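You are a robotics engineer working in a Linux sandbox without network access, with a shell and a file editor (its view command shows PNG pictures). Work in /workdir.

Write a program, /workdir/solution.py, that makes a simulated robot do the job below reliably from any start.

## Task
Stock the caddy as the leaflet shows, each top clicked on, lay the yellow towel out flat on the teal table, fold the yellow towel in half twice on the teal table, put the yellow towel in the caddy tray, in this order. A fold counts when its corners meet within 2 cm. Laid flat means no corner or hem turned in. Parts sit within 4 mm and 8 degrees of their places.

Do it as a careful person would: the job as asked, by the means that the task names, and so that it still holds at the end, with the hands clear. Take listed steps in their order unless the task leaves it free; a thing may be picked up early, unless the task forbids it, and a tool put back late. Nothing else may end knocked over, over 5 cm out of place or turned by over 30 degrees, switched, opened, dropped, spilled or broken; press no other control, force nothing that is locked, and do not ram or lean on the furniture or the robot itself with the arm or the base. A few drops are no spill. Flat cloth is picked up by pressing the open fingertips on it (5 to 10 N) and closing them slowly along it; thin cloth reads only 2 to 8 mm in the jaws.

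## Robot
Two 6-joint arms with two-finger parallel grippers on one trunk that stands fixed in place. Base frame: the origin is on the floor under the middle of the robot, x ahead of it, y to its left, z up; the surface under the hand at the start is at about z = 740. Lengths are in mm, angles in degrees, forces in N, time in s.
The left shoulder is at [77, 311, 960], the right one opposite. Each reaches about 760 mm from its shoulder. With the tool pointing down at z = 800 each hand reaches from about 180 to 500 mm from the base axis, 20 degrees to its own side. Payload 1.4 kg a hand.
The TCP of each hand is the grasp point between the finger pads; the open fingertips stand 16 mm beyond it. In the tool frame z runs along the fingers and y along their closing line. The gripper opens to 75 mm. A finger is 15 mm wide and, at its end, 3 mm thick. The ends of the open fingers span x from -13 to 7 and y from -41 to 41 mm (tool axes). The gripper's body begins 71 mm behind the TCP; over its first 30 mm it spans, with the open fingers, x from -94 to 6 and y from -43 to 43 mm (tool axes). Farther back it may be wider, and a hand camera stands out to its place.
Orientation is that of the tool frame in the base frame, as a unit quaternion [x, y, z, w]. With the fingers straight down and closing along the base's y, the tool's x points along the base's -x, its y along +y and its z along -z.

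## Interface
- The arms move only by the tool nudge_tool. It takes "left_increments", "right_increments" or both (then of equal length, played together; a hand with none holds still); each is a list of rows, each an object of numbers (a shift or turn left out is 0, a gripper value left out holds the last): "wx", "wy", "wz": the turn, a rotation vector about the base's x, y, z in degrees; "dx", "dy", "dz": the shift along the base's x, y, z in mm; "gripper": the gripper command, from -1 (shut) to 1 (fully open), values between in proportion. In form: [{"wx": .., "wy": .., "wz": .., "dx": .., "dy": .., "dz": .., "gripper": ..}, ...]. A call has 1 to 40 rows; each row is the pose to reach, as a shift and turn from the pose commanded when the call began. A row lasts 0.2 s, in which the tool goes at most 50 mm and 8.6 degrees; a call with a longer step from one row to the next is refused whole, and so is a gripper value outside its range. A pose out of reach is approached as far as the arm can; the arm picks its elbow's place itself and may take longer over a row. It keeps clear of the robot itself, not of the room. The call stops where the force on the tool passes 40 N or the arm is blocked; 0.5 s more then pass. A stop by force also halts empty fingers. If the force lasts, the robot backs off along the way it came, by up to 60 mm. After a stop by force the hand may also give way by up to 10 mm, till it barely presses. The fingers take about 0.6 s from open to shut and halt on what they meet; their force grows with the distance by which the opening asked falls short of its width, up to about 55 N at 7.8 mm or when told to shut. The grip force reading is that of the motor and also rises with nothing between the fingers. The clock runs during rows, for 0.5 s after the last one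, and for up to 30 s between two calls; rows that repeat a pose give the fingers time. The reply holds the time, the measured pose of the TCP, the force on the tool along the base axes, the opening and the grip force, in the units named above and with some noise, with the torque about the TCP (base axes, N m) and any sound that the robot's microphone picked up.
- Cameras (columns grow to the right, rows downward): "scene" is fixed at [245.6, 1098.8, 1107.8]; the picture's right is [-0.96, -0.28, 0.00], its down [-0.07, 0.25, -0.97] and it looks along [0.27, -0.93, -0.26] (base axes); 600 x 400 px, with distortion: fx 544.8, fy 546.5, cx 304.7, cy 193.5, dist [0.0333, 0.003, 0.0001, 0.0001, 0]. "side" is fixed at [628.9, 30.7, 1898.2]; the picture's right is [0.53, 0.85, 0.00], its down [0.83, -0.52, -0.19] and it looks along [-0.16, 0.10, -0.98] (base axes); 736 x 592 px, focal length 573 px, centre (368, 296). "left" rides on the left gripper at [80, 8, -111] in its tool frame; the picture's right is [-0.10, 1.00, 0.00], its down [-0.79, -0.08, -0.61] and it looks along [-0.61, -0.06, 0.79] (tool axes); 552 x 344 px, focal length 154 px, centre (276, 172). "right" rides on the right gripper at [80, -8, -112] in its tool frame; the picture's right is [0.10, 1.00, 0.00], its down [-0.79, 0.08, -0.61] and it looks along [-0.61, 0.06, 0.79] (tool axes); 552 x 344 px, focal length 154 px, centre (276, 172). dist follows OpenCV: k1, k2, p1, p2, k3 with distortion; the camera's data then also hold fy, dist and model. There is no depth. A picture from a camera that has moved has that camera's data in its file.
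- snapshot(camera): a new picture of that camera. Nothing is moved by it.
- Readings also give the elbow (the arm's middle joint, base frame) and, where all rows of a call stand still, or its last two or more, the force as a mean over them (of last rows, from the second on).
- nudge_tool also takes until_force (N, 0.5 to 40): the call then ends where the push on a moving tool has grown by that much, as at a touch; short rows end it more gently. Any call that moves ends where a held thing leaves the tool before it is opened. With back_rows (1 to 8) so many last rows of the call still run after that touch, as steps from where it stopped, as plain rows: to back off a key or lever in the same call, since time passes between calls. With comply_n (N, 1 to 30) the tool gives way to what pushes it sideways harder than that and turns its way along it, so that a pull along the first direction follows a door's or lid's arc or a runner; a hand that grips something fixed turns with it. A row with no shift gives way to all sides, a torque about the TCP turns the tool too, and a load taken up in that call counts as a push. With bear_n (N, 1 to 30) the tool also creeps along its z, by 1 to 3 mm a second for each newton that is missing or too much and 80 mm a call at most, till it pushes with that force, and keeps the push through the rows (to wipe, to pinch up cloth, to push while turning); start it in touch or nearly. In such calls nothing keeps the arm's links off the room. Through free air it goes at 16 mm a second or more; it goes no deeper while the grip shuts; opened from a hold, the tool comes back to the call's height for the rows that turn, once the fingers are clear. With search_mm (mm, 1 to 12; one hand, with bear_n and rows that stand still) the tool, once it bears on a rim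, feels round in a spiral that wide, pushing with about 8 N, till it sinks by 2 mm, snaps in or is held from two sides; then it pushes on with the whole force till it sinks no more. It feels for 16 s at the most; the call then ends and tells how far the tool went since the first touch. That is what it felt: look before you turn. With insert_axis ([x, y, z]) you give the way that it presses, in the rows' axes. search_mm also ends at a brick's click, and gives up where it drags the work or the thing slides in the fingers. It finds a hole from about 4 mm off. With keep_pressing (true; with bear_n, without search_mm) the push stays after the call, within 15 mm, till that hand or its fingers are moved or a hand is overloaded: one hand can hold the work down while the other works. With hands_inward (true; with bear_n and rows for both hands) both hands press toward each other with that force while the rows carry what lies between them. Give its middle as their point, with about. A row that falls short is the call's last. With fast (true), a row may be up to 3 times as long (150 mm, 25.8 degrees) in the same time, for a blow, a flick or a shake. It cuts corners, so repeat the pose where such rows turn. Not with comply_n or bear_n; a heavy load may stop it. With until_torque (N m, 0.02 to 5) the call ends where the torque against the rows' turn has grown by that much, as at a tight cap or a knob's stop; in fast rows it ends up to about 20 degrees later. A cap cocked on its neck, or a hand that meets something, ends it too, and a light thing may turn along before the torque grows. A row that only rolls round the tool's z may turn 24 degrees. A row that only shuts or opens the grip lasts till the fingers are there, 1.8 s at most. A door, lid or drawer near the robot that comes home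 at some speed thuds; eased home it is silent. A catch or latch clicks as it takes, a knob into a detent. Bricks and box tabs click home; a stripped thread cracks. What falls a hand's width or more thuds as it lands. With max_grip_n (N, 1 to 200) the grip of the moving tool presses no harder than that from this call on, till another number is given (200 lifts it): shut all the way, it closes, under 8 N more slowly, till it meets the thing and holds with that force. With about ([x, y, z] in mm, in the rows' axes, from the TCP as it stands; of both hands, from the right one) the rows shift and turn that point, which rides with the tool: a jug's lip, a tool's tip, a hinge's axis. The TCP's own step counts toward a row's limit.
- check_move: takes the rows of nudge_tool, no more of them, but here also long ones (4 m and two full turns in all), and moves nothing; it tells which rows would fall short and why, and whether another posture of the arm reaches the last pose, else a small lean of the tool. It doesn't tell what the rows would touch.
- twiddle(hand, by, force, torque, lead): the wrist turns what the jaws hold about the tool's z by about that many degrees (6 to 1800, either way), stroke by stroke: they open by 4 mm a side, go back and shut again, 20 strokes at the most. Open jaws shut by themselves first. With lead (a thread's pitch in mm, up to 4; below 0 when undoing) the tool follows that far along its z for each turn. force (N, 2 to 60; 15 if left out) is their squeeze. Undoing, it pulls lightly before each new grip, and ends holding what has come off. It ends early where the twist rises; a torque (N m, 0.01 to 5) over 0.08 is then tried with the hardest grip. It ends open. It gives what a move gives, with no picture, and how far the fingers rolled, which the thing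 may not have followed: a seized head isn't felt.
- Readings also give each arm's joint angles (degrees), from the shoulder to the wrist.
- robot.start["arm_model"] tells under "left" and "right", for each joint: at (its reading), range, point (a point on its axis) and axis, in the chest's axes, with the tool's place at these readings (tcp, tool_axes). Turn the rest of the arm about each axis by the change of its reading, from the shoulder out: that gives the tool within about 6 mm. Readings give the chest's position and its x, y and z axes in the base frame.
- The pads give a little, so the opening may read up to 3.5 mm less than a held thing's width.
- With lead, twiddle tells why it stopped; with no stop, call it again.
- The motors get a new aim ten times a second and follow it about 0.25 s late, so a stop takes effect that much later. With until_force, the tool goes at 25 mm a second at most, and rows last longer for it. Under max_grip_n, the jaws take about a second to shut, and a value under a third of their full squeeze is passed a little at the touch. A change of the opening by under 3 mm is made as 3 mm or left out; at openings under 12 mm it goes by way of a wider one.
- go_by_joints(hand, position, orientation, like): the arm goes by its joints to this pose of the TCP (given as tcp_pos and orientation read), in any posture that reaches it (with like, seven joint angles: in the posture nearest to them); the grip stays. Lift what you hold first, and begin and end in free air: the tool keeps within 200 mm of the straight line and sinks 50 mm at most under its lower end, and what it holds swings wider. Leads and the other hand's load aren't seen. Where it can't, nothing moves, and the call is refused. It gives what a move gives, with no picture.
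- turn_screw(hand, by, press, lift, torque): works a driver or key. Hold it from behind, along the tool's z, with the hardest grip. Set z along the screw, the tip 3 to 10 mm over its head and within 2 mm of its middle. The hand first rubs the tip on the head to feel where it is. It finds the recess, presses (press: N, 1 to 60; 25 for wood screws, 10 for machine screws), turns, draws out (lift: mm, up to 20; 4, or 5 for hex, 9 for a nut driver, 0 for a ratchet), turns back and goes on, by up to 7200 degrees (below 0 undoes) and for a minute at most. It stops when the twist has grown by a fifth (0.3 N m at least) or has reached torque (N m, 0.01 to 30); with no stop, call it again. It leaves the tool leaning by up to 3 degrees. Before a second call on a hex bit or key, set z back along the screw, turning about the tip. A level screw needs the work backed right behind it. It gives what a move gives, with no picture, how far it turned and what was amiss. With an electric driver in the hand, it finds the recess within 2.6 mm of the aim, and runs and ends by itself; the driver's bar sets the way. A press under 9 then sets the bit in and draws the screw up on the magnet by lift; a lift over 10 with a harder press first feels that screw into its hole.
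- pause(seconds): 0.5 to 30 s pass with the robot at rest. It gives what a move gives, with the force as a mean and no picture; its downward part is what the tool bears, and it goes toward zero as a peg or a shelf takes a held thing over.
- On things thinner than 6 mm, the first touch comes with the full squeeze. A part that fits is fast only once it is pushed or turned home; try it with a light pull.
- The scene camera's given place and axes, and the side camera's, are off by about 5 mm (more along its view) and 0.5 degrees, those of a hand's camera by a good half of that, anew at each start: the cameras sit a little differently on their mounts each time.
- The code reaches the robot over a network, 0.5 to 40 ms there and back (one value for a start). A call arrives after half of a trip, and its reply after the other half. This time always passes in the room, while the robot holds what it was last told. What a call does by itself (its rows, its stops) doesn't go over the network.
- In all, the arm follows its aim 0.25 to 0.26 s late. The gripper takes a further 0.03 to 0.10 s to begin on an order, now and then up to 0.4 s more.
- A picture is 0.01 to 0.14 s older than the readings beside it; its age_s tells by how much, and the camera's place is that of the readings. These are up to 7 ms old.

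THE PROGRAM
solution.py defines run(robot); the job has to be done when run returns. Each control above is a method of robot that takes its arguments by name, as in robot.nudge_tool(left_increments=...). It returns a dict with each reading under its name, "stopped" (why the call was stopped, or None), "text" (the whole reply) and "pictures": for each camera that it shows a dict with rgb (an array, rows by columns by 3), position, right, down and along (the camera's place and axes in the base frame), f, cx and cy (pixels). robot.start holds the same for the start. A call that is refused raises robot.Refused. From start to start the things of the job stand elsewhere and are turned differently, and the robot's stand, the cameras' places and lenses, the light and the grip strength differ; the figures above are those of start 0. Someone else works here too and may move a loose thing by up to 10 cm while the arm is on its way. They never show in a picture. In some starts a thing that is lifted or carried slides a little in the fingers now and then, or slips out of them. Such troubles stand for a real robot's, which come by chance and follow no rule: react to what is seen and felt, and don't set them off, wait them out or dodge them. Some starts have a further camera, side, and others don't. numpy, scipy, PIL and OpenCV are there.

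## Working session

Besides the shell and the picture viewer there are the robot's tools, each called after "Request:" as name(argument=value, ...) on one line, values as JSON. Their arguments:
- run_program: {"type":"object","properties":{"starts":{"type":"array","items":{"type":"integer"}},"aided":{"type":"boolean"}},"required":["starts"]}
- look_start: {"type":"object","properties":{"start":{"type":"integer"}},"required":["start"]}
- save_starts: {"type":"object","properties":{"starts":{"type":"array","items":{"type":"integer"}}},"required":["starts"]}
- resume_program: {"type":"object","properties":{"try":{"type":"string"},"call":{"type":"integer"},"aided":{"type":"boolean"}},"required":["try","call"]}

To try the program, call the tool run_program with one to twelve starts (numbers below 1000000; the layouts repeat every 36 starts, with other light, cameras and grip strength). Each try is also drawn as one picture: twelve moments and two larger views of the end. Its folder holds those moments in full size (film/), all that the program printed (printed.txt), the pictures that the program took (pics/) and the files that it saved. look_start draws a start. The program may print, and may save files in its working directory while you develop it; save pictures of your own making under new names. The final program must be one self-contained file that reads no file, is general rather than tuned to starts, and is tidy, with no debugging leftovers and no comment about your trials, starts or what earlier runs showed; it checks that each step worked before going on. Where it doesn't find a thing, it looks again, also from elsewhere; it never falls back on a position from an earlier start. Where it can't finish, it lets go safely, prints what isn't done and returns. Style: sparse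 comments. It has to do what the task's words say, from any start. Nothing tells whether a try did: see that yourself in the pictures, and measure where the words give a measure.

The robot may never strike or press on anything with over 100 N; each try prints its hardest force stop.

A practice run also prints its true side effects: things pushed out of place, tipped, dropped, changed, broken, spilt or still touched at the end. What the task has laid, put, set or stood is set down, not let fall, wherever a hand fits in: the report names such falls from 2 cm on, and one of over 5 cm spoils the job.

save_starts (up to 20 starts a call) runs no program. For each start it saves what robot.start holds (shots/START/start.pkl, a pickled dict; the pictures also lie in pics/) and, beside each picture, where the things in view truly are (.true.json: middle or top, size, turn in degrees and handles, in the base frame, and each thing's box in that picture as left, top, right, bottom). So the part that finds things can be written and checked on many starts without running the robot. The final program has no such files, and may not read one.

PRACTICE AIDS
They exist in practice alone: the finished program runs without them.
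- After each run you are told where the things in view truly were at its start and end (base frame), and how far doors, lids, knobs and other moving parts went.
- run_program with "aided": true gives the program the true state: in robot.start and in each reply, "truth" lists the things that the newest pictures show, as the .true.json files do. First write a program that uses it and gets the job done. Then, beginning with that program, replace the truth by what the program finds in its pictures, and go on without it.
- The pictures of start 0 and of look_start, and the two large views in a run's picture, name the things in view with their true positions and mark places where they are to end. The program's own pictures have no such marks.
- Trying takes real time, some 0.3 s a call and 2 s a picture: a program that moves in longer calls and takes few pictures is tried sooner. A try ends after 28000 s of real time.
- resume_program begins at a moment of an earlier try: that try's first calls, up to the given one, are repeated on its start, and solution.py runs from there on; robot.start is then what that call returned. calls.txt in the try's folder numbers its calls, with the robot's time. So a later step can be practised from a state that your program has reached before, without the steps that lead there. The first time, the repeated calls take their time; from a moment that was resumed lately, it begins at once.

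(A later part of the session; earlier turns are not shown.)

View /workdir/v/a.png

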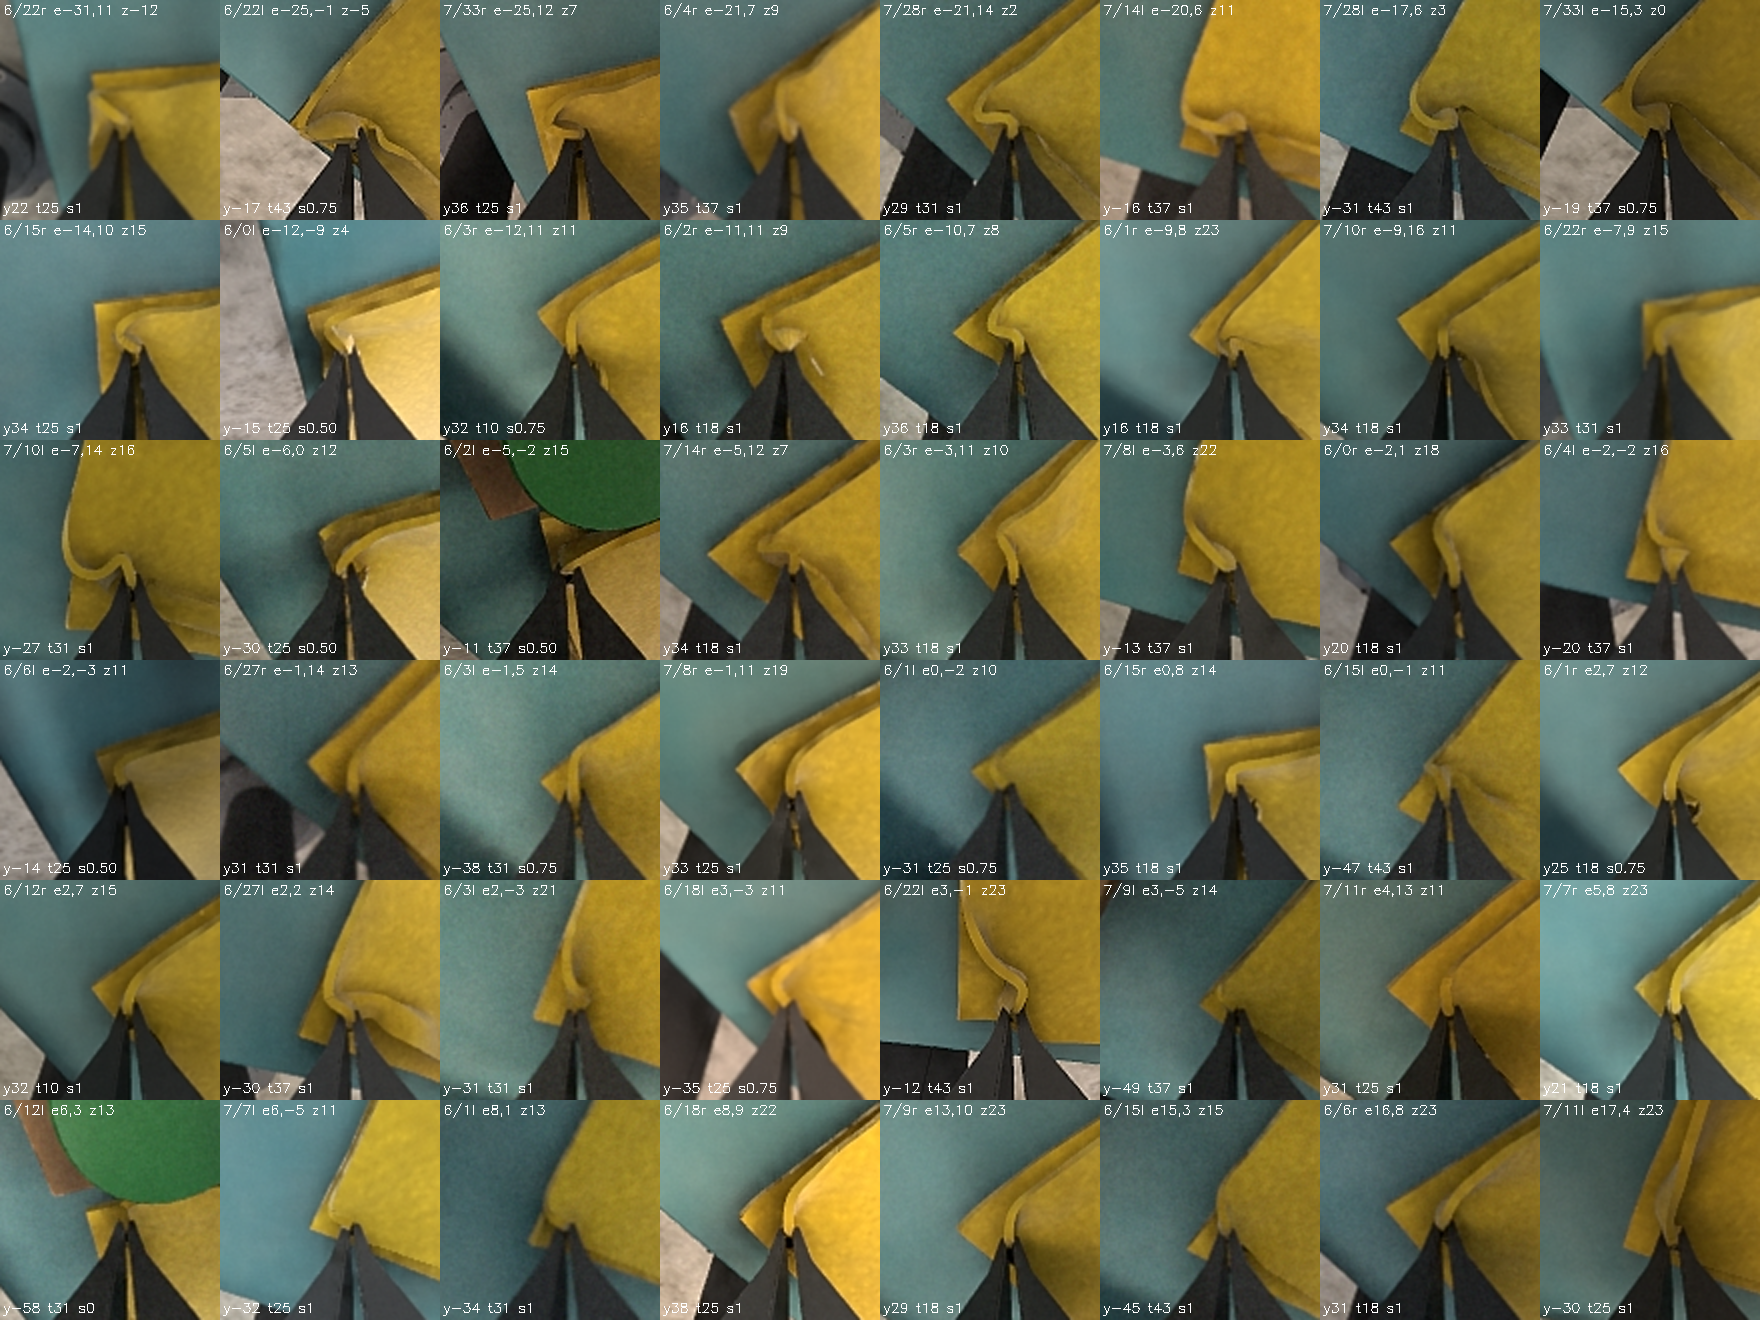

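```bash
cd /workdir && wc -l src/*.py && cat src/j_fold.py && cat tail_s.py
```

```text
   214 src/a_base.py
   238 src/b_view.py
   280 src/c_scene.py
   224 src/d_parts.py
   210 src/e_motion.py
   200 src/f_look.py
   285 src/g_stock.py
   137 src/h_shape.py
   277 src/i_towel.py
   355 src/j_fold.py
    15 src/y_main.py
   131 src/z_dev.py
  2566 total


class Folder(Handler):
    """Lays the towel flat, folds it twice and puts it in the tray."""

    def __init__(self, cell):
        super().__init__(cell)
        self.dropped = np.zeros((0, 2))

    def run(self):
        folds, tries = 0, 0
        for count in range(40):
            if count > 8: break  #dev
            checkpoint(self, "pass")  #dev
            self.look(160 if folds else 200)
            tries += 1
            if self.is_flat() and self.fold_once():
                folds, tries = 1, 0
            elif folds and tries < 6 and self.is_folded(1):
                if not self.draw_aside():
                    folds = 2
                    self.fold_again()
            elif folds == 2 and tries < 9 and self.is_folded(2):
                if self.stow() and self.is_stowed():
                    return
            else:
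                if folds: break  #dev
                folds = 0
                if not (self.is_folded(1, 35) or self.is_folded(2, 35)) or not self.peel():
                    self.improve()
        raise Failure("the towel would not come out right")

    def bounds(self):
        """How far left the towel may lie, and the x of its far hem when it is laid out."""
        far = max(self.cell.near_edge() + Shape.SIDE + 24, 600.0)
        limit = min(self.scene.caddy.world([[-113, -148, 0], [113, -148, 0]])[:, 1].min() - 45, 100 - (far - 590) / 2)
        while self.scene.leaflet and self.scene.leaflet.gap(at_height((far - 20, limit), 0)) < 75:
            limit -= 5
        return limit, far

    def is_flat(self):
        quad, sides, stray = self.shape.measure()
        note("flat?", sides, "stray", stray, "area", self.shape.area / Shape.SIDE ** 2, quad and np.array([c.angle for c in quad]))  #dev
        return np.abs(sides - 328).max() < 18 and stray < 12.5 and self.shape.area > 0.955 * Shape.SIDE ** 2

    def is_folded(self, folds, slack=0):
        """Whether the outline is that of the towel folded so often; layers that miss each other make it larger."""
        box = np.array([corner.xy for corner in self.shape.box()])
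        sides = np.sort(norm(box[:2] - box[1:3], axis=1))
        note("folded?", folds, sides, "fill %.3f" % (self.shape.area / sides.prod())) if not slack else None  #dev
        slack += 14  #dev
        return (np.abs(sides - ((168, 334) if folds == 1 else (168, 173))) < 13 + slack).all() and (
            self.shape.area > (0.92 - slack / 300) * sides.prod())

    def promise(self, a, b):
        """How likely two corners of the outline are the ends of one hem, and a hem that wasn't just tried."""
        count, distance = len(self.shape.outline), norm(a.xy - b.xy)
        rim = Shape.STEP * min((a.index - b.index) % count, (b.index - a.index) % count)
        straight = np.exp(-((distance - Shape.SIDE) / 20) ** 2 - ((rim - distance) / 20) ** 2)
        again = all((norm(self.dropped - corner.xy, axis=1) < 70).any() for corner in (a, b))
        return (a.likeness + b.likeness + 0.8 * min(distance / Shape.SIDE, 1) + straight * a.likeness * b.likeness
                - max(rim - Shape.SIDE - 30, 0) / 150 - max(distance - Shape.SIDE - 15, 0) / 40 - 0.8 * again)

    def improve(self):
        shape, (limit, far) = self.shape, self.bounds()
        corners = shape.corners(160)
        pairs = sorted(((self.promise(*two), two) for two in itertools.combinations(corners, 2)
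                        if norm(two[0].xy - two[1].xy) > 120), key=lambda item: -item[0])
        shift = np.array([far - 170 - shape.centre[0], limit - shape.outline[:, 1].max()])
        options = []
        for promise, two in pairs[:6]:
            if options and promise < max(option[0] for option in options):
                break
            left, right = sorted(two, key=lambda corner: -corner.xy[1])
            if left.xy[1] - right.xy[1] > max(0.34 * norm(left.xy - right.xy), 90):
                cost, grips = self.pair((left, right), bearing(left.xy - right.xy) - 90)
                note("pair", promise, left.xy, right.xy, cost)  #dev
                if grips:
                    options.append((promise - cost / 100 - 0.15 * (not self.trails(grips)), grips))
        merit, grips = max(options, key=lambda option: option[0], default=(-9, None))
        self.dropped = np.zeros((0, 2))
        if grips and merit > pairs[0][0] - 0.6:
            self.hang_out(grips)
        elif norm(shift) > 60:
            self.drag(sorted(corners, key=lambda corner: 0.5 * max(corner.angle - 100, 0) - corner.xy @ unit(shift)), shift)
        elif grips:
            self.hang_out(grips)
        else:
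            arm, grip = self.take_any(sorted(corners, key=lambda corner: -corner.likeness))
            if grip:
                self.spill(arm, grip)

    def take_any(self, corners, shift=0.0):
        """Pinches the first of these corners that a hand reaches."""
        for corner in corners:
            options = [(cost + norm(corner.xy + shift - arm.model.base[:2]) / 20, arm, grip) for arm in self.cell.arms
                       for cost, grip in self.grips(arm, corner, corner.bite, 0.8 * (corner.angle > 125))[:1]]
            if options:
                cost, arm, grip = min(options, key=lambda option: option[0])
                return arm, self.take_one(arm, [(cost, grip)])
        raise Failure("the towel is out of reach")

    def drag(self, corners, shift):
        arm, grip = self.take_any(corners, shift)
        note("drag", arm.side, grip and grip.xy, shift)  #dev
        if grip:
            end = grip.xy + shift
            self.steer({arm: [(xy, 18, grip.yaw) for xy in line(grip.anchor, end, 5)[1:]] + [(end, 7, grip.yaw)]})
            self.let_go({arm: -grip.corner.inward})
            self.last = self.last + shift

    def peel(self):
        """Opens a folded towel: skims it lower and lower till the uppermost corner is caught, and hangs it by that."""
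        corner = self.loose_corner(self.shape)
        options = self.grips(self.right, corner, 40, 0.6)
        for level in (22, 16, 9, 5)[2 * (self.shape.area > 0.4 * Shape.SIDE ** 2):]:
            note("peel", level)  #dev
            grip = self.take_one(self.right, [(cost, grip.at(corner.xy, level)) for cost, grip in options[:1]])
            if grip:
                self.spill(self.right, grip)
                return True
        return False

    def spill(self, arm, grip):
        """Lifts the towel with one hand till it hangs free, and trails it down onto the table."""
        limit, far = self.bounds()
        start, end = np.array([(far - 200, limit - 165 - 110 * arm.sign), (far - 200, limit - 165 + 130 * arm.sign)])
        places = [(grip.xy, 200), (grip.xy, 350), (grip.xy, 460), (start, 460), (start, 350)]
        places += [(xy, height) for xy, height in zip(line(start, end, 5)[1:], (260, 170, 80, 8))]
        if self.steer({arm: [(xy, height, grip.yaw) for xy, height in places]}):
            self.let_go({arm: unit(end - start)}, 15)
        else:
            self.abandon([arm])
        self.last = (start + end) / 2

    def trails(self, grips):
        """Whether the cloth lies on the robot's side of the hands, once these are side by side."""
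        left, right = grips[self.left].corner, grips[self.right].corner
        return cross(left.xy - right.xy, left.inward + right.inward) > 0

    def hang_out(self, grips):
        """Lifts the towel with both hands, draws it taut between them and drags it down onto the table."""
        grips = self.take(grips)
        if grips is None:
            return
        left, right = grips[self.left].anchor, grips[self.right].anchor
        middle, span, across = (left + right) / 2, norm(left - right), bearing(left - right)
        turned, (limit, far) = wrap(90 - across), self.bounds()

        def places(stations):
            return {arm: [(np.array(centre) + arm.sign * width / 2 * heading(across + share * turned), height,
                           grips[arm].yaw + share * turned) for centre, width, height, share in stations] for arm in grips}

        top = np.array([far - 290, limit - Shape.SIDE / 2])
        rise = [(middle + t * (top - middle), span, height, t) for t, height in ((0, 60), (0.25, 170), (0.6, 290), (1, 370))]
        good = self.steer(places(rise), 28)
        for _ in range(9):
            if not good:
                break
            asked = span + 22
            top[1] = limit - 20 - max(asked, 290) / 2
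            good = self.steer(places([(top, asked, 370, 1)]), 12, 2)
            span = norm(self.tip(self.left) - self.tip(self.right))
            if span < asked - 9:
                break
        note("stretch", asked, span, self.left.force, self.right.force) if good else None  #dev
        held(self, grips, "taut")  #dev
        y, drop = top[1], 325 if span < 360 else 255
        way = 1 if span < 360 and self.trails(grips) else -1
        start, end = (max(far - 410, 215), far - 22) if way > 0 else (far - 270 + drop, far - 305)
        stations = [((start, y), span, drop + 12, 1)]
        stations += [((x, y), span, height, 1) for x, height in line((start, drop + 12), (end - 35 * way, 25), 7)[1:]]
        note("lay", way, start, end)  #dev
        if good and self.steer(places(stations[:1]), 22, 3) and self.steer(places(stations[1:] + [((end, y), span, 7, 1)]), 20):
            held(self, grips, "laid")  #dev
            self.dropped = np.array([self.tip(arm)[:2] for arm in grips])
            self.let_go({arm: unit(np.array([way * (span < 360), arm.sign])) for arm in grips}, 18)
            self.last = np.array([end - way * drop * 0.45, y])
        else:
            self.abandon(grips)

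    @staticmethod
    def arch(rim, anchor, goal, height):
        """The way of a fold that lays the rim onto the goal, and the fingertips' path as (progress, xy, height)."""
        way = unit(goal - rim)
        end = anchor + 2 * ((rim + goal) / 2 - anchor) @ way * way
        apex = 0.42 * norm(end - anchor)
        return way, [(t, anchor + t * (end - anchor), max(rise * apex, height))
                     for t, rise in ((0.1, 0.3), (0.3, 0.72), (0.45, 1), (0.55, 1), (0.75, 0.65), (0.95, 0.25), (1, 0))]

    def turn_over(self, arm, grip, goal):
        """The poses that fold a gripped corner onto the goal, and the way that corner then points."""
        way, path = self.arch(grip.corner.xy, grip.anchor, goal, 10)
        twist, options = 2 * wrap(bearing(way) - grip.yaw - 90, 180), []
        for share in (1, 0.75, 0.5, 0.25, 0):
            poses = [self.posture(arm, xy, height, grip.yaw + share * twist * min(1.2 * t, 1)) for t, xy, height in path]
            options.append((min(self.room(poses[4:]), 22), share, poses))
            if options[-1][0] == 22:
                break
        note("arch", arm.side, "twist", twist, share, 0, "end", path[-1][1])  #dev
        return max(options)[2], 2 * (grip.corner.inward @ way) * way - grip.corner.inward

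    def fold_once(self):
        """Folds the far hem onto the near one. Returns False where the towel doesn't lie right for that.

        The upper half is laid a little to the left, as it will be the inner one of the second fold.
        """
        quad = self.shape.quad()
        k = int(np.argmax([quad[k].xy[0] + quad[k - 1].xy[0] for k in range(4)]))
        far, near = (quad[k], quad[k - 1]), np.array([quad[k - 3].xy, quad[k - 2].xy])
        yaw = bearing(far[0].xy - far[1].xy) - 90
        grips = self.pair(far, yaw)[1]
        note("fold plans", yaw, bool(grips), near[:, 0] - self.cell.near_edge())  #dev
        if not grips or abs(yaw) > 15 or near[:, 0].min() < max(self.cell.near_edge() + 8, 230):
            return False
        if self.take(grips):
            arches = {arm: self.turn_over(arm, grips[arm], goal + [-6, 6]) for arm, goal in zip(grips, near)}
            if self.carry({arm: poses for arm, (poses, _) in arches.items()}, 16):
                held(self, grips, "over")  #dev
                self.let_go({arm: way for arm, (_, way) in arches.items()})
                self.last = (self.last + near.mean(0)) / 2
            else:
                self.abandon(grips)
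        return True

    @staticmethod
    def ends(shape, aside=0.0):
        """Places on the right and on the left end of the strip, so far from their middles toward its far side."""
        box = shape.box()
        middles = sorted(((a.xy + b.xy) / 2 for a, b in zip(box, box[1:] + box[:1])), key=lambda xy: xy[1])[::3]
        across = heading(bearing(middles[1] - middles[0]) - 90)
        return [Corner(xy + aside * across, [heading(bearing(across) + way * k) for k in (1, 179)])
                for xy, way in zip(middles, (1, -1))]

    def take_end(self, aside):
        options = self.grips(self.right, self.ends(self.shape, aside)[0], 44, 0.99, pile=4.5, tilts=(10, 18, 25, 0))
        return self.take_one(self.right, options, lambda shape: self.ends(shape, aside))

    def draw_aside(self):
        """Draws the strip to where the hands have room for the second fold. Returns False where it lies there."""
        right, left = self.ends(self.shape)
        shift = np.array([395, min(self.scene.caddy.xy[1] - 295, -148)]) - left.xy
        if shift[1] > -18:
            return False
        shift[0] = np.clip(shift[0], shift[1] / 2, -shift[1] / 2)
        grip = self.take_end(np.clip(120 * cross(left.inward, shift) / (left.inward @ shift), -48, 48))
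        note("aside", left.xy, shift, bearing(right.inward))  #dev
        if grip:
            self.last = self.last + shift
            if self.carry({self.right: [tip_pose(grip.anchor + t * shift, 12, grip.attitude(14 + 16 * t)) for t in (0.3, 0.6, 1)]}, 18):
                self.slip_off(self.right, left.inward, opening=32)
            else:
                self.abandon([self.right])
        return True

    def fold_again(self):
        """Folds the strip's right end onto its left one.

        The hand holds it nearer to the loose corners, which would else flop over; the crease is stiffer.
        """
        checkpoint(self, "fold again")  #dev
        arm, goal = self.right, self.ends(self.shape, -25)[1].xy
        grip = self.take_end(-25)
        if grip is None:
            return
        way, path = self.arch(grip.anchor - 29 * grip.corner.inward, grip.anchor, goal, 13)
        poses = [tip_pose(xy, height, grip.attitude(14 - 59 * min(1.2 * t, 1))) for t, xy, height in path]
        note("bends", [int(arm.model.bend(*pose)) for pose in poses], self.room(poses), "goal", goal, "end", path[-1][1])  #dev
        if not self.carry({arm: poses}, 14):
            return self.abandon([arm])
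        held(self, [arm], "over")  #dev
        self.slip_off(arm, way)
        self.last = goal - Shape.SIDE / 4 * way

    @staticmethod
    def loose_corner(shape):
        return max(shape.box(), key=lambda corner: corner.xy[1] - corner.xy[0])

    def into_tray(self, tilt):
        """Poses that lay a towel which hangs by its corner along a diagonal of the tray, and that diagonal."""
        caddy, options = self.scene.caddy, []
        for diagonal, first, last in itertools.product((-135, 135, 45), (15, 0, 30), (35, 25)):
            way = heading(diagonal + np.degrees(caddy.pose[2]))
            R = attitude(wrap(bearing(way) + 90, 180), tilt)
            poses = [tip_pose(caddy.world(Caddy.TRAY)[:2] + shift * way, height, swung(R, -way, first + t * (last - first)))
                     for shift, height, t in ((-108, 275, 0), (-108, 205, 0), (-54, 192, 0.3), (6, 156, 0.6), (42, 112, 0.85),
                                              (62, 62, 1), (71, 24, 1))]
            bends = [self.left.model.bend(*pose) for pose in poses]
            if min(bends) > 25 and self.room(poses, 12) > 3:
                options.append((min(*bends, 55) - max(*bends, 140) + last / 3 - len(options) / 10, poses, way))
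        if not options:
            raise Failure("the tray is out of reach")
        return max(options, key=lambda option: option[0])[1:]

    def stow(self):
        """Lifts the folded towel by its four corners, so that they stay together, and lays it into the tray.

        Returns whether it was lifted.
        """
        checkpoint(self, "stow")  #dev
        arm = self.left
        options = self.grips(arm, self.loose_corner(self.shape), 52, 0.99, pile=12, tilts=(20, 28, 12))
        grip = self.take_one(arm, options, Shape.box)
        if grip is None:
            return False
        lift = [tip_pose(grip.anchor + shift, height, grip.attitude(lean))
                for shift, height, lean in (((8, -8), 70, 38), ((15, -5), 150, 32), ((15, 40), 230, 30))]
        p, R = self.into_tray(max(grip.tilt, 20))[0][0]
        lift += [self.posture(arm, (x, y), 325, yaw)
                 for x, y, yaw in line([*grip.anchor + [15, 70], grip.yaw], [*p[:2], bearing(R[:, 1]) - 90], 8)]
        if not self.carry({arm: lift + [(p, R)]}, 20, 3):
            self.abandon([arm])
            return True
        self.cell.recheck_caddy(self.snap(arm))
        held(self, [arm], "carried")  #dev
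        down, way = self.into_tray(max(grip.tilt, 20))
        note("bends", [int(arm.model.bend(*pose)) for pose in lift + down], self.room(down, 12), bearing(way))  #dev
        self.carry({arm: down}, 14)
        held(self, [arm], "in tray")  #dev
        self.slip_off(arm, way, 1.0)
        return True

    def on_caddy(self):
        """The places on the caddy that the towel covers, counted from the tray's middle, and the area there."""
        caddy = self.scene.caddy
        tray = caddy.world(Caddy.TRAY)[:2]
        self.cell.park(self.right)
        self.views = []
        for shift, turned in (((-20, -10), 0), ((0, 30), -30)):
            pose = self.cell.vantage(self.left, tray + shift, 200, turned)
            if pose and not self.cell.go(self.left, *pose, OPEN):
                self.views.append(self.snap(self.left))
        grid = Grid(tray - 220, tray + 220, 3)
        yellow, seen = grid.average(self.views, lambda view: view.shade("yellow"), 30, 0.02)
        covered = cv2.morphologyEx(np.uint8((yellow > 0.5 * seen) & (seen > 0.5)), cv2.MORPH_OPEN, disc(2)) > 0
        self.last = tray; show(self, "end")  #dev
        return (caddy.local(grid.points(0)[covered]) - Caddy.TRAY)[:, :2], covered.sum() * grid.step ** 2

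    def is_stowed(self):
        """Whether the towel lies folded in the tray. Where it lies there otherwise, it is taken out again."""
        for _ in range(3):
            places, area = self.on_caddy()
            aside = np.abs(places).max(1, initial=0)
            note("stowed?", area ** 0.5, np.percentile(places, [1, 99], axis=0).T if area else "")  #dev
            if 140 ** 2 < area < 198 ** 2 and np.mean(aside < 116) > 0.97:
                return True
            return True  #dev
            if np.sum(aside < 65) < 100:
                break
            xy = self.scene.caddy.world(np.r_[np.median(places[aside < 65], axis=0), 0] + Caddy.TRAY)[:2]
            grip = Grip(Corner(xy + [0, 20], (heading(-45), heading(-135))), 0, 20, 45)
            if not self.cell.go(self.left, *grip.pose(70), grip.opening) and self.shut({self.left: grip}):
                self.spill(self.left, grip)
                break
        return False


def revive(robot, table):
    start = int(os.getcwd().split('start')[1].split('_')[0])
    run, n = table[start]
    return restore('/workdir/runs/%s_start%d/state_%04d.pkl' % (run, start, n), robot), start


def rel(h, arm, tag, scene=False):
    keep(tag.replace(' ', ''), h.rig.call('snapshot', camera='scene' if scene else arm.side)['pictures']['scene' if scene else arm.side]['rgb'])
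    c, t = _towel(h); tip = h.tip(arm) - [0, 0, TABLE]
    if 'order' not in DEV: DEV['order'] = np.argsort(c[:, 2])
    c = c[DEV['order']]
    note(tag, 'tip', tip.round(), 'w', arm.width, _flat(c - tip), 'spread', max(norm((a - b)[:2]) for a in c for b in c), 'top', t['top_z'] - TABLE)


P = dict(PARAMS)


def trial(robot):
    h, start = revive(robot, {11: ('027', 258), 10: ('027', 262), 7: ('027', 264), 8: ('027', 385)})
    arm = h.left
    h.look(160); rel(h, arm, 'first')

    def spots(shape):
        corner = h.loose_corner(shape)
        along, hem = sorted(corner.edges, key=lambda edge: edge[1])
        inward = heading(bearing(along) + P['yaw'])
        anchor = corner.xy + P['a'] * hem + P['b'] * along
        rim = anchor - P['b'] / (inward @ along) * inward if P['yaw'] < 30 else anchor - P['b'] * 1.414 * inward
        return [Corner(rim, [heading(bearing(inward) + k) for k in (-89, 89)])], anchor

    (corner,), anchor = spots(h.shape)
    Grip.PRESS = P['press']
    grip = Grip(corner, bearing(corner.inward) + 90, P['tilt'], norm(anchor - corner.xy), P['pile'])
    centre = np.mean([c.xy for c in h.shape.box()], axis=0)
    far = 2 * centre - h.loose_corner(h.shape).xy
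    note('bend', arm.model.bend(*grip.pose()), 'opening', grip.opening, 'anchor', grip.anchor, 'centre', centre)
    h.cell.park(h.right)
    grip = h.take({arm: grip}, lambda shape: spots(shape)[0])[arm]
    rel(h, arm, 'pinched')
    lean = np.degrees(np.arcsin(min(P['pile'] / 19, 0.7)))
    lift = [tip_pose(grip.anchor + shift, height, grip.attitude(l))
            for shift, height, l in (((8, -8), 70, lean), ((15, -5), 150, 32), ((15, 40), 230, 30))]
    caddy, spin = h.scene.caddy, P['spin']
    spun = turn(np.radians(spin) * UP)
    end = caddy.world(Caddy.TRAY)[:2] + spun[:2, :2] @ (grip.anchor - centre)
    way, D = spun[:2, :2] @ unit(grip.anchor - far), norm(grip.anchor - far)
    R = lambda l, tilt: swung(attitude(grip.yaw + spin, tilt), spun[:2, :2] @ unit(grip.way), l)
    land = end - (D + P['short']) * way
    down = [tip_pose(land + x * way, z, R(P['hang'] + t * (P['last'] - P['hang']), P['tilt2'])) for x, z, t in
            [(0, D + 85, 0), (0, D + 18, 0)] + [((D + P['short']) * np.sin(a), max(8 + D * np.cos(a), 24), t) for a, t in zip(np.radians([17, 38, 56, 73, 90]), (.3, .6, .85, 1, 1))]]
    if P.get('path'):
        down = [tip_pose(caddy.world(Caddy.TRAY)[:2] + (x, y), z, R(l, tl)) for x, y, z, l, tl in P['path']]
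    p, F = down[0]
    lift += [h.posture(arm, (x, y), 325, yaw) for x, y, yaw in line([*grip.anchor + [15, 70], grip.yaw], [*p[:2], bearing(F[:, 1]) - 90], 8)]
    note('bends', [int(arm.model.bend(*pose)) for pose in lift + down], h.room(down, 12))
    h.carry({arm: lift + [(p, F)]}, 20, 3)
    rel(h, arm, 'hang', True)
    h.carry({arm: down}, 14)
    rel(h, arm, 'laid')
    h.slip_off(arm, -spun[:2, :2] @ unit(grip.way), P['slope'])
    rel(h, arm, 'released')
    h.on_caddy()
```

```bash
cd /workdir && cat src/i_towel.py
```

```text
def tip_of(R):
    """The way from the TCP to the lowest part of the fingertips."""
    x = np.clip(-1.5 - 40 * R[2, 0], -8, 5)
    return np.r_[(R @ [x, 0, TIP])[:2], min((R @ [edge, 0, TIP])[2] for edge in (-8, 5))]


def tip_pose(xy, height, R):
    return at_height(xy, height) - tip_of(R), R


def toward(R, way):
    """The jaws' closing line on the table, in the sense of that way, and shortened where it runs across it."""
    closing = unit(R[:2, 1])
    return closing * np.clip(2 * closing @ way, -1, 1)


class Grip:
    """A pinch at the cloth's rim: the outer finger sweeps the rim against the inner one, which stays at the anchor.

    On a pile of layers the hand leans by the pile's height, so that the outer finger still reaches the table.
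    At a level over the table it doesn't press, and takes only what lies higher.
    """

    PRESS = 7.0

    def __init__(self, corner, yaw, tilt, bite, pile=0.0, level=0.0):
        self.corner, self.yaw, self.tilt, self.pile, self.level = corner, yaw, tilt, pile, level
        self.way, self.aligned = toward(attitude(yaw), corner.inward), abs(heading(yaw + 90) @ corner.inward)
        self.bite = bite if self.aligned > 0.85 else max(bite, 34.0)
        gap = self.bite + 7
        self.opening = np.hypot(gap, pile)
        self.xy = corner.xy + (self.bite - gap / 2) * corner.inward
        self.anchor = self.xy + gap / 2 * self.way

    def at(self, xy, level=None):
        return Grip(Corner(xy, self.corner.edges), self.yaw, self.tilt, self.bite, self.pile, level or self.level)

    def attitude(self, lean):
        return swung(attitude(self.yaw, self.tilt), unit(self.way), lean)

    def pose(self, height=0.0, opening=None):
        """The tool's pose at that opening, with the outer fingertip at that height."""
        opening = self.opening if opening is None else opening
        lean = np.degrees(np.arcsin(self.pile / max(opening, 19)))
        across, rise = heading(lean)
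        height += self.level + (opening / 2 + 3) * rise
        return tip_pose(self.anchor - opening / 2 * across * self.way, height, self.attitude(lean))

    def steps(self):
        """Presses and shuts. On a pile the push helps the outer finger over the table, and eases off under the rim."""
        push = np.r_[0.22 * self.pile * self.way, -self.PRESS] * (self.level == 0)
        steps = [Step(*self.pose(), pace=4), Step(*self.pose(), force=push * UP, rows=3), Step(*self.pose(), force=push * UP, rows=2)]
        for width, ease in zip([*np.linspace(self.opening, 13, 5)[1:], 0.0], (0, 0.01, 0.03, 0.05, 0.06)):
            steps.append(Step(*self.pose(0, width), width, (1 - ease * self.pile) * push, rows=1 + (width > 0)))
        return steps


class Handler:
    """Looks at the towel, pinches it, carries it and lets it go."""

    def __init__(self, cell):
        self.cell, self.scene, self.rig = cell, cell.scene, cell.rig
        self.left, self.right = cell.arms
        self.shape, self.views = None, []
        self.last = self.scene.towel.corners.mean(0) if self.scene.towel else self.scene.caddy.xy - [0, 500]

    def outlook(self, arm, points, known, sides, other):
        """The free pose from which the camera shows most of what isn't known of the points, and what it adds."""
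        (shift, axes), options = arm.model.eye(), []
        for dx, dy, height in itertools.product((-240, -170, -100, -30), sides, (200, 270)):
            spot = np.maximum(points[:, :2].mean(0) + [dx, dy * arm.sign], [215, -700])
            for turned, tilt in itertools.product(range(-90, 91, 30), (-18, 0, 18, 36)):
                p, R = at_height(spot, height), attitude(arm.radial(spot) + turned, tilt)
                rays = points - p - R @ shift
                u, v, depth = (rays @ R @ axes).T
                sight = (abs(u) < 1.65 * depth) & (abs(v) < depth) & ((abs(u) > 0.75 * depth) | (v < -0.22 * depth))
                gain = sight * ~Trunk.hides(p + R @ shift, rays) * sharpness(rays) ** 2
                options.append((np.exp(-4 * (known + gain)).mean() + abs(turned) / 3000, p, R, gain))
        for _, p, R, gain in sorted(options, key=lambda option: option[0])[:200]:
            if (arm.model.reaches(p, R, 50) and clearance([(p, R)], OPEN, self.scene.obstacles()) > 25
                    and all(apart(arm.model.body(p, R), body) > 50 for body in other)):
                return (p, R), gain
        return None, 0.0

    def views_of(self, xy, sides=(130, 220)):
        """New views of these places on the table, by both hands where they can."""
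        points, goals, known = np.c_[xy, np.full(len(xy), TABLE)], {}, 0.0
        first = self.cell.nearest_arm(xy.mean(0))
        for arm in (first, self.cell.other(first)):
            goal, gain = self.outlook(arm, points, known, sides, [hand.model.body(*goals[hand]) for hand in goals])
            known = known + gain
            if goal:
                goals[arm] = goal
            else:
                self.cell.park(arm)
        if goals:
            self.cell.go_together(goals)
        return [self.snap(arm) for arm in goals]

    def snap(self, arm):
        view = arm.snap()
        self.scene.register(view)
        return view

    def look(self, reach=200):
        """Finds the towel's whole outline."""
        home = self.scene.caddy.xy - [0, 380]
        for xy in (self.last, home, home - [0, 300], home + [150, -150], self.last):
            grid = Grid(xy - 400, xy + 400, 2)
            self.views = self.views_of(xy + Grid((-reach, -reach), (reach + 1, reach + 1), reach / 4).xy.reshape(-1, 2))
            for more in range(3, -1, -1):
                shape = Shape(self.views, grid)
                if shape.area < 6000 or self.scene.caddy.local(at_height(shape.centre, 0))[1] > -Caddy.HALF[1]:
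                    break
                self.shape, self.last, self.scene.towel = shape, shape.centre, Heap(shape.outline)
                hidden = shape.hidden()
                hidden = hidden[hidden[:, 0] > self.cell.near_edge() + 8]
                if len(hidden) < 8 or not more:
                    show(self, "shape")  #dev
                    return shape
                beyond = hidden[::3] + 50 * unit(hidden[::3] - shape.centre)
                self.views += self.views_of(np.r_[hidden[::3], beyond], (-100, 0, 130, 220))
        raise Failure("the towel is not to be found")

    def grips(self, arm, corner, bite, least=0.0, wanted=None, pile=0.0, tilts=(0, 10, 18, 25, 31, 37, 43)):
        """Ways to pinch a corner, as (cost, grip), the cheapest first."""
        radial, found = arm.radial(corner.xy), []
        obstacles = self.scene.obstacles(self.scene.towel)
        if corner.xy[0] < self.cell.near_edge() + 6:
            return []
        for yaw in bearing(corner.inward) + np.arange(0, 360, 15):
            turned, options = wrap(yaw - radial), []
            for tilt in tilts if abs(turned) < 100 and Grip(corner, yaw, 0, bite).aligned >= least else ():
                grip = Grip(corner, radial + turned, tilt, bite, pile)
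                bend = arm.model.bend(*grip.pose())
                room = bend > 24 and min(clearance([grip.pose()], grip.opening, obstacles), clearance(
                    [arm.model.command(*grip.pose(), -grip.PRESS * UP)], grip.opening, [Trunk], table=False) - 7)
                if room > 5:
                    options.append((0.4 * abs(tilt - tilts[0]) + 0.8 * max(52 - bend, 0) + 0.3 * max(25 - room, 0), grip))
                    if bend > 52:
                        break
            if options:
                cost, grip = min(options, key=lambda option: option[0])
                twist = 0 if wanted is None else max(abs(wrap(yaw - wanted)) - 55, 0) / 4
                found.append((cost + abs(turned) / 25 + 25 * max(0.93 - grip.aligned, 0) + twist, grip))
        return sorted(found, key=lambda item: item[0])

    def pair(self, corners, wanted):
        """The best grips of both hands on two corners, and their cost."""
        options = [[(cost, grip, np.vstack([arm.model.body(*grip.pose(height, 0)) for height in (0, 70)]))
                    for cost, grip in self.grips(arm, corner, corner.bite, 0.8 * (corner.angle > 125), wanted)]
                   for arm, corner in zip(self.cell.arms, corners)]
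        for left, right in sorted(itertools.product(*options), key=lambda two: two[0][0] + two[1][0]):
            if apart(left[2], right[2]) > 50:
                return left[0] + right[0], {self.left: left[1], self.right: right[1]}
        return np.inf, None

    def approach(self, grips, refine=None):
        """Brings the open fingers over the grips and looks again. Returns the grips as they are then, or None."""
        goals = {arm: arm.raised(*grip.pose(), TABLE + 100, 0) for arm, grip in grips.items()}
        if None in goals.values() or self.cell.go_together(goals):
            return None
        views = [self.snap(arm) for arm in grips]
        if not all(self.shape.agrees(view, grip.xy) for view, grip in zip(views, grips.values())):
            return None
        shape = Shape(self.views + views, self.shape.grid)
        corners = refine(shape) if refine else shape.corners(165)
        for arm, grip in grips.items():
            nearest = min(corners, key=lambda corner: norm(corner.xy - grip.corner.xy), default=grip.corner)
            note("take", arm.side, "yaw", int(grip.yaw), "tilt", grip.tilt, "al", grip.aligned, "bite", grip.bite, grip.corner.xy, "moved", nearest.xy - grip.corner.xy, "angle", int(nearest.angle), true_corner(self, nearest.xy))  #dev
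            grips[arm] = grip.at(nearest.xy) if norm(nearest.xy - grip.corner.xy) < 25 else grip
            arm.trust_readings()
        self.rig.move({arm: [Step(*goals[arm], grip.opening), Step(*grip.pose(14 + grip.pile), pace=14)]
                       for arm, grip in grips.items()})
        return grips

    def shut(self, grips):
        """Pinches the cloth and lifts it a little; tells whether it is held."""
        for arm in grips:
            arm.trust_readings()
        self.rig.move({arm: grip.steps() for arm, grip in grips.items()}, rest=2)
        note("shut", [(arm.width, arm.pose()[0] - grip.pose(0, 0)[0], arm.force[2]) for arm, grip in grips.items()])  #dev
        self.rig.move({arm: [Step(*grip.pose(0, 0), 0.0, rows=2), Step(*grip.pose(14, 0), pace=7)] for arm, grip in grips.items()})
        held(self, grips, "taken")  #dev
        if self.holds(grips):
            return True
        self.let_go({arm: -grip.corner.inward for arm, grip in grips.items()})
        return False

    def take(self, grips, refine=None):
        """Returns the grips as they were made, or None with the hands empty."""
        grips = self.approach(grips, refine)
        return grips if grips and self.shut(grips) else None

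    def take_one(self, arm, options, refine=None):
        self.cell.park(self.cell.other(arm))
        grips = options and self.take({arm: options[0][1]}, refine)
        return grips[arm] if grips else None

    @staticmethod
    def holds(arms):
        return all(arm.width > 0.8 for arm in arms)

    def posture(self, arm, xy, height, yaw):
        """The most upright pose that has the fingertips there without stretching the arm."""
        radial, options = arm.radial(xy), []
        upright = attitude(radial + np.clip(wrap(yaw - radial), -104, 104))
        for swing in range(0, int(min(47 + height / 6, 85)), 3):
            pose = tip_pose(xy, height, arm.swung(upright, xy, swing))
            options.append((min(arm.model.bend(*pose), 48), swing, pose))
            if options[-1][0] == 48:
                break
        note("UNREACHED", arm.side, xy, height) if max(option[0] for option in options) < 20 else None  #dev
        return max(options, key=lambda option: option[:2])[2]

    def room(self, poses, opening=34.0):
        return clearance(poses, opening, self.scene.obstacles(self.scene.towel))

    def course(self, arm, places):
        """Poses through (xy, height, yaw) places, with the hand turned aside where it would come near something."""
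        options = []
        for aside in (0, 25, -25, 50, -50):
            poses = [self.posture(arm, xy, height, yaw + aside * min(2.5 * (k + 1) / len(places), 1))
                     for k, (xy, height, yaw) in enumerate(places)]
            options.append((self.room(poses) - abs(aside) / 10, poses))
            if self.room(poses) > 20:
                break
        note("course", arm.side, [round(option[0]) for option in options]) if len(options) > 1 else None  #dev
        return max(options, key=lambda option: option[0])[1]

    def carry(self, courses, pace=22.0, rest=1):
        """Takes the hands through their poses; tells whether the cloth is still held."""
        stopped = self.rig.move({arm: [Step(*pose, pace=pace) for pose in poses] for arm, poses in courses.items()}, rest)
        return self.holds(courses) and not stopped

    def steer(self, paths, pace=22.0, rest=1):
        return self.carry({arm: self.course(arm, places) for arm, places in paths.items()}, pace, rest)

    def tip(self, arm):
        p, R = arm.pose()
        return p + tip_of(R)

    def let_go(self, ways, stroke=0.0, opening=32.0):
        """Opens with the inner finger at rest; that finger then strokes the rim flat, the way the rim points."""
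        plans = {}
        for arm, way in ways.items():
            p, R = arm.pose()
            arm.trust_readings()
            opened = p + np.r_[(opening - arm.width) / 2 * toward(R, way), 1 + opening / 2 * abs(R[2, 1])]
            end = opened + np.r_[stroke * way, 0]
            plans[arm] = [Step(opened, R, opening), Step(opened, R), Step(end, R, pace=6), Step(end + 22 * UP, R, pace=8),
                          Step(*(arm.raised(end, R, end[2] + 70, 0) or (end + 40 * UP, R)), pace=20)]
        self.rig.move(plans, rest=0)

    def slip_off(self, arm, way, slope=0.35, opening=40.0):
        """Lets go with a leaning hand: the upper finger opens, and the lower one is drawn out that way."""
        p, R = arm.pose()
        arm.trust_readings()
        opened = p + (opening - arm.width) / 2 * R[:, 1] * np.sign(R[2, 1])
        out = opened + 32 * np.r_[way, slope]
        arm.move(Step(opened, R, opening, rows=3), Step(opened, R), Step(out, R, pace=6), Step(out + 60 * UP, R, pace=15), rest=0)

    def abandon(self, arms):
        """Lowers what is still held onto the table, and lets go."""
        note("ABANDON", [(arm.side, arm.width) for arm in arms])  #dev
        for arm in [arm for arm in arms if self.holds([arm])]:
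            tip, yaw = self.tip(arm), bearing(arm.pose()[1][:, 1]) - 90
            xy = np.array([max(tip[0], self.cell.near_edge() + 150), min(tip[1], self.scene.caddy.xy[1] - 280)])
            self.cell.park(self.cell.other(arm)) if not self.holds([self.cell.other(arm)]) else None
            self.steer({arm: [(xy, max(tip[2] - TABLE, 30), yaw), (xy + [60, 0], 25, yaw)]})
            self.let_go({arm: heading(0)})
            self.last = xy
        shut = {arm: heading(0) for arm in arms if arm.asked < 20}
        if shut:
            self.let_go(shut)
```

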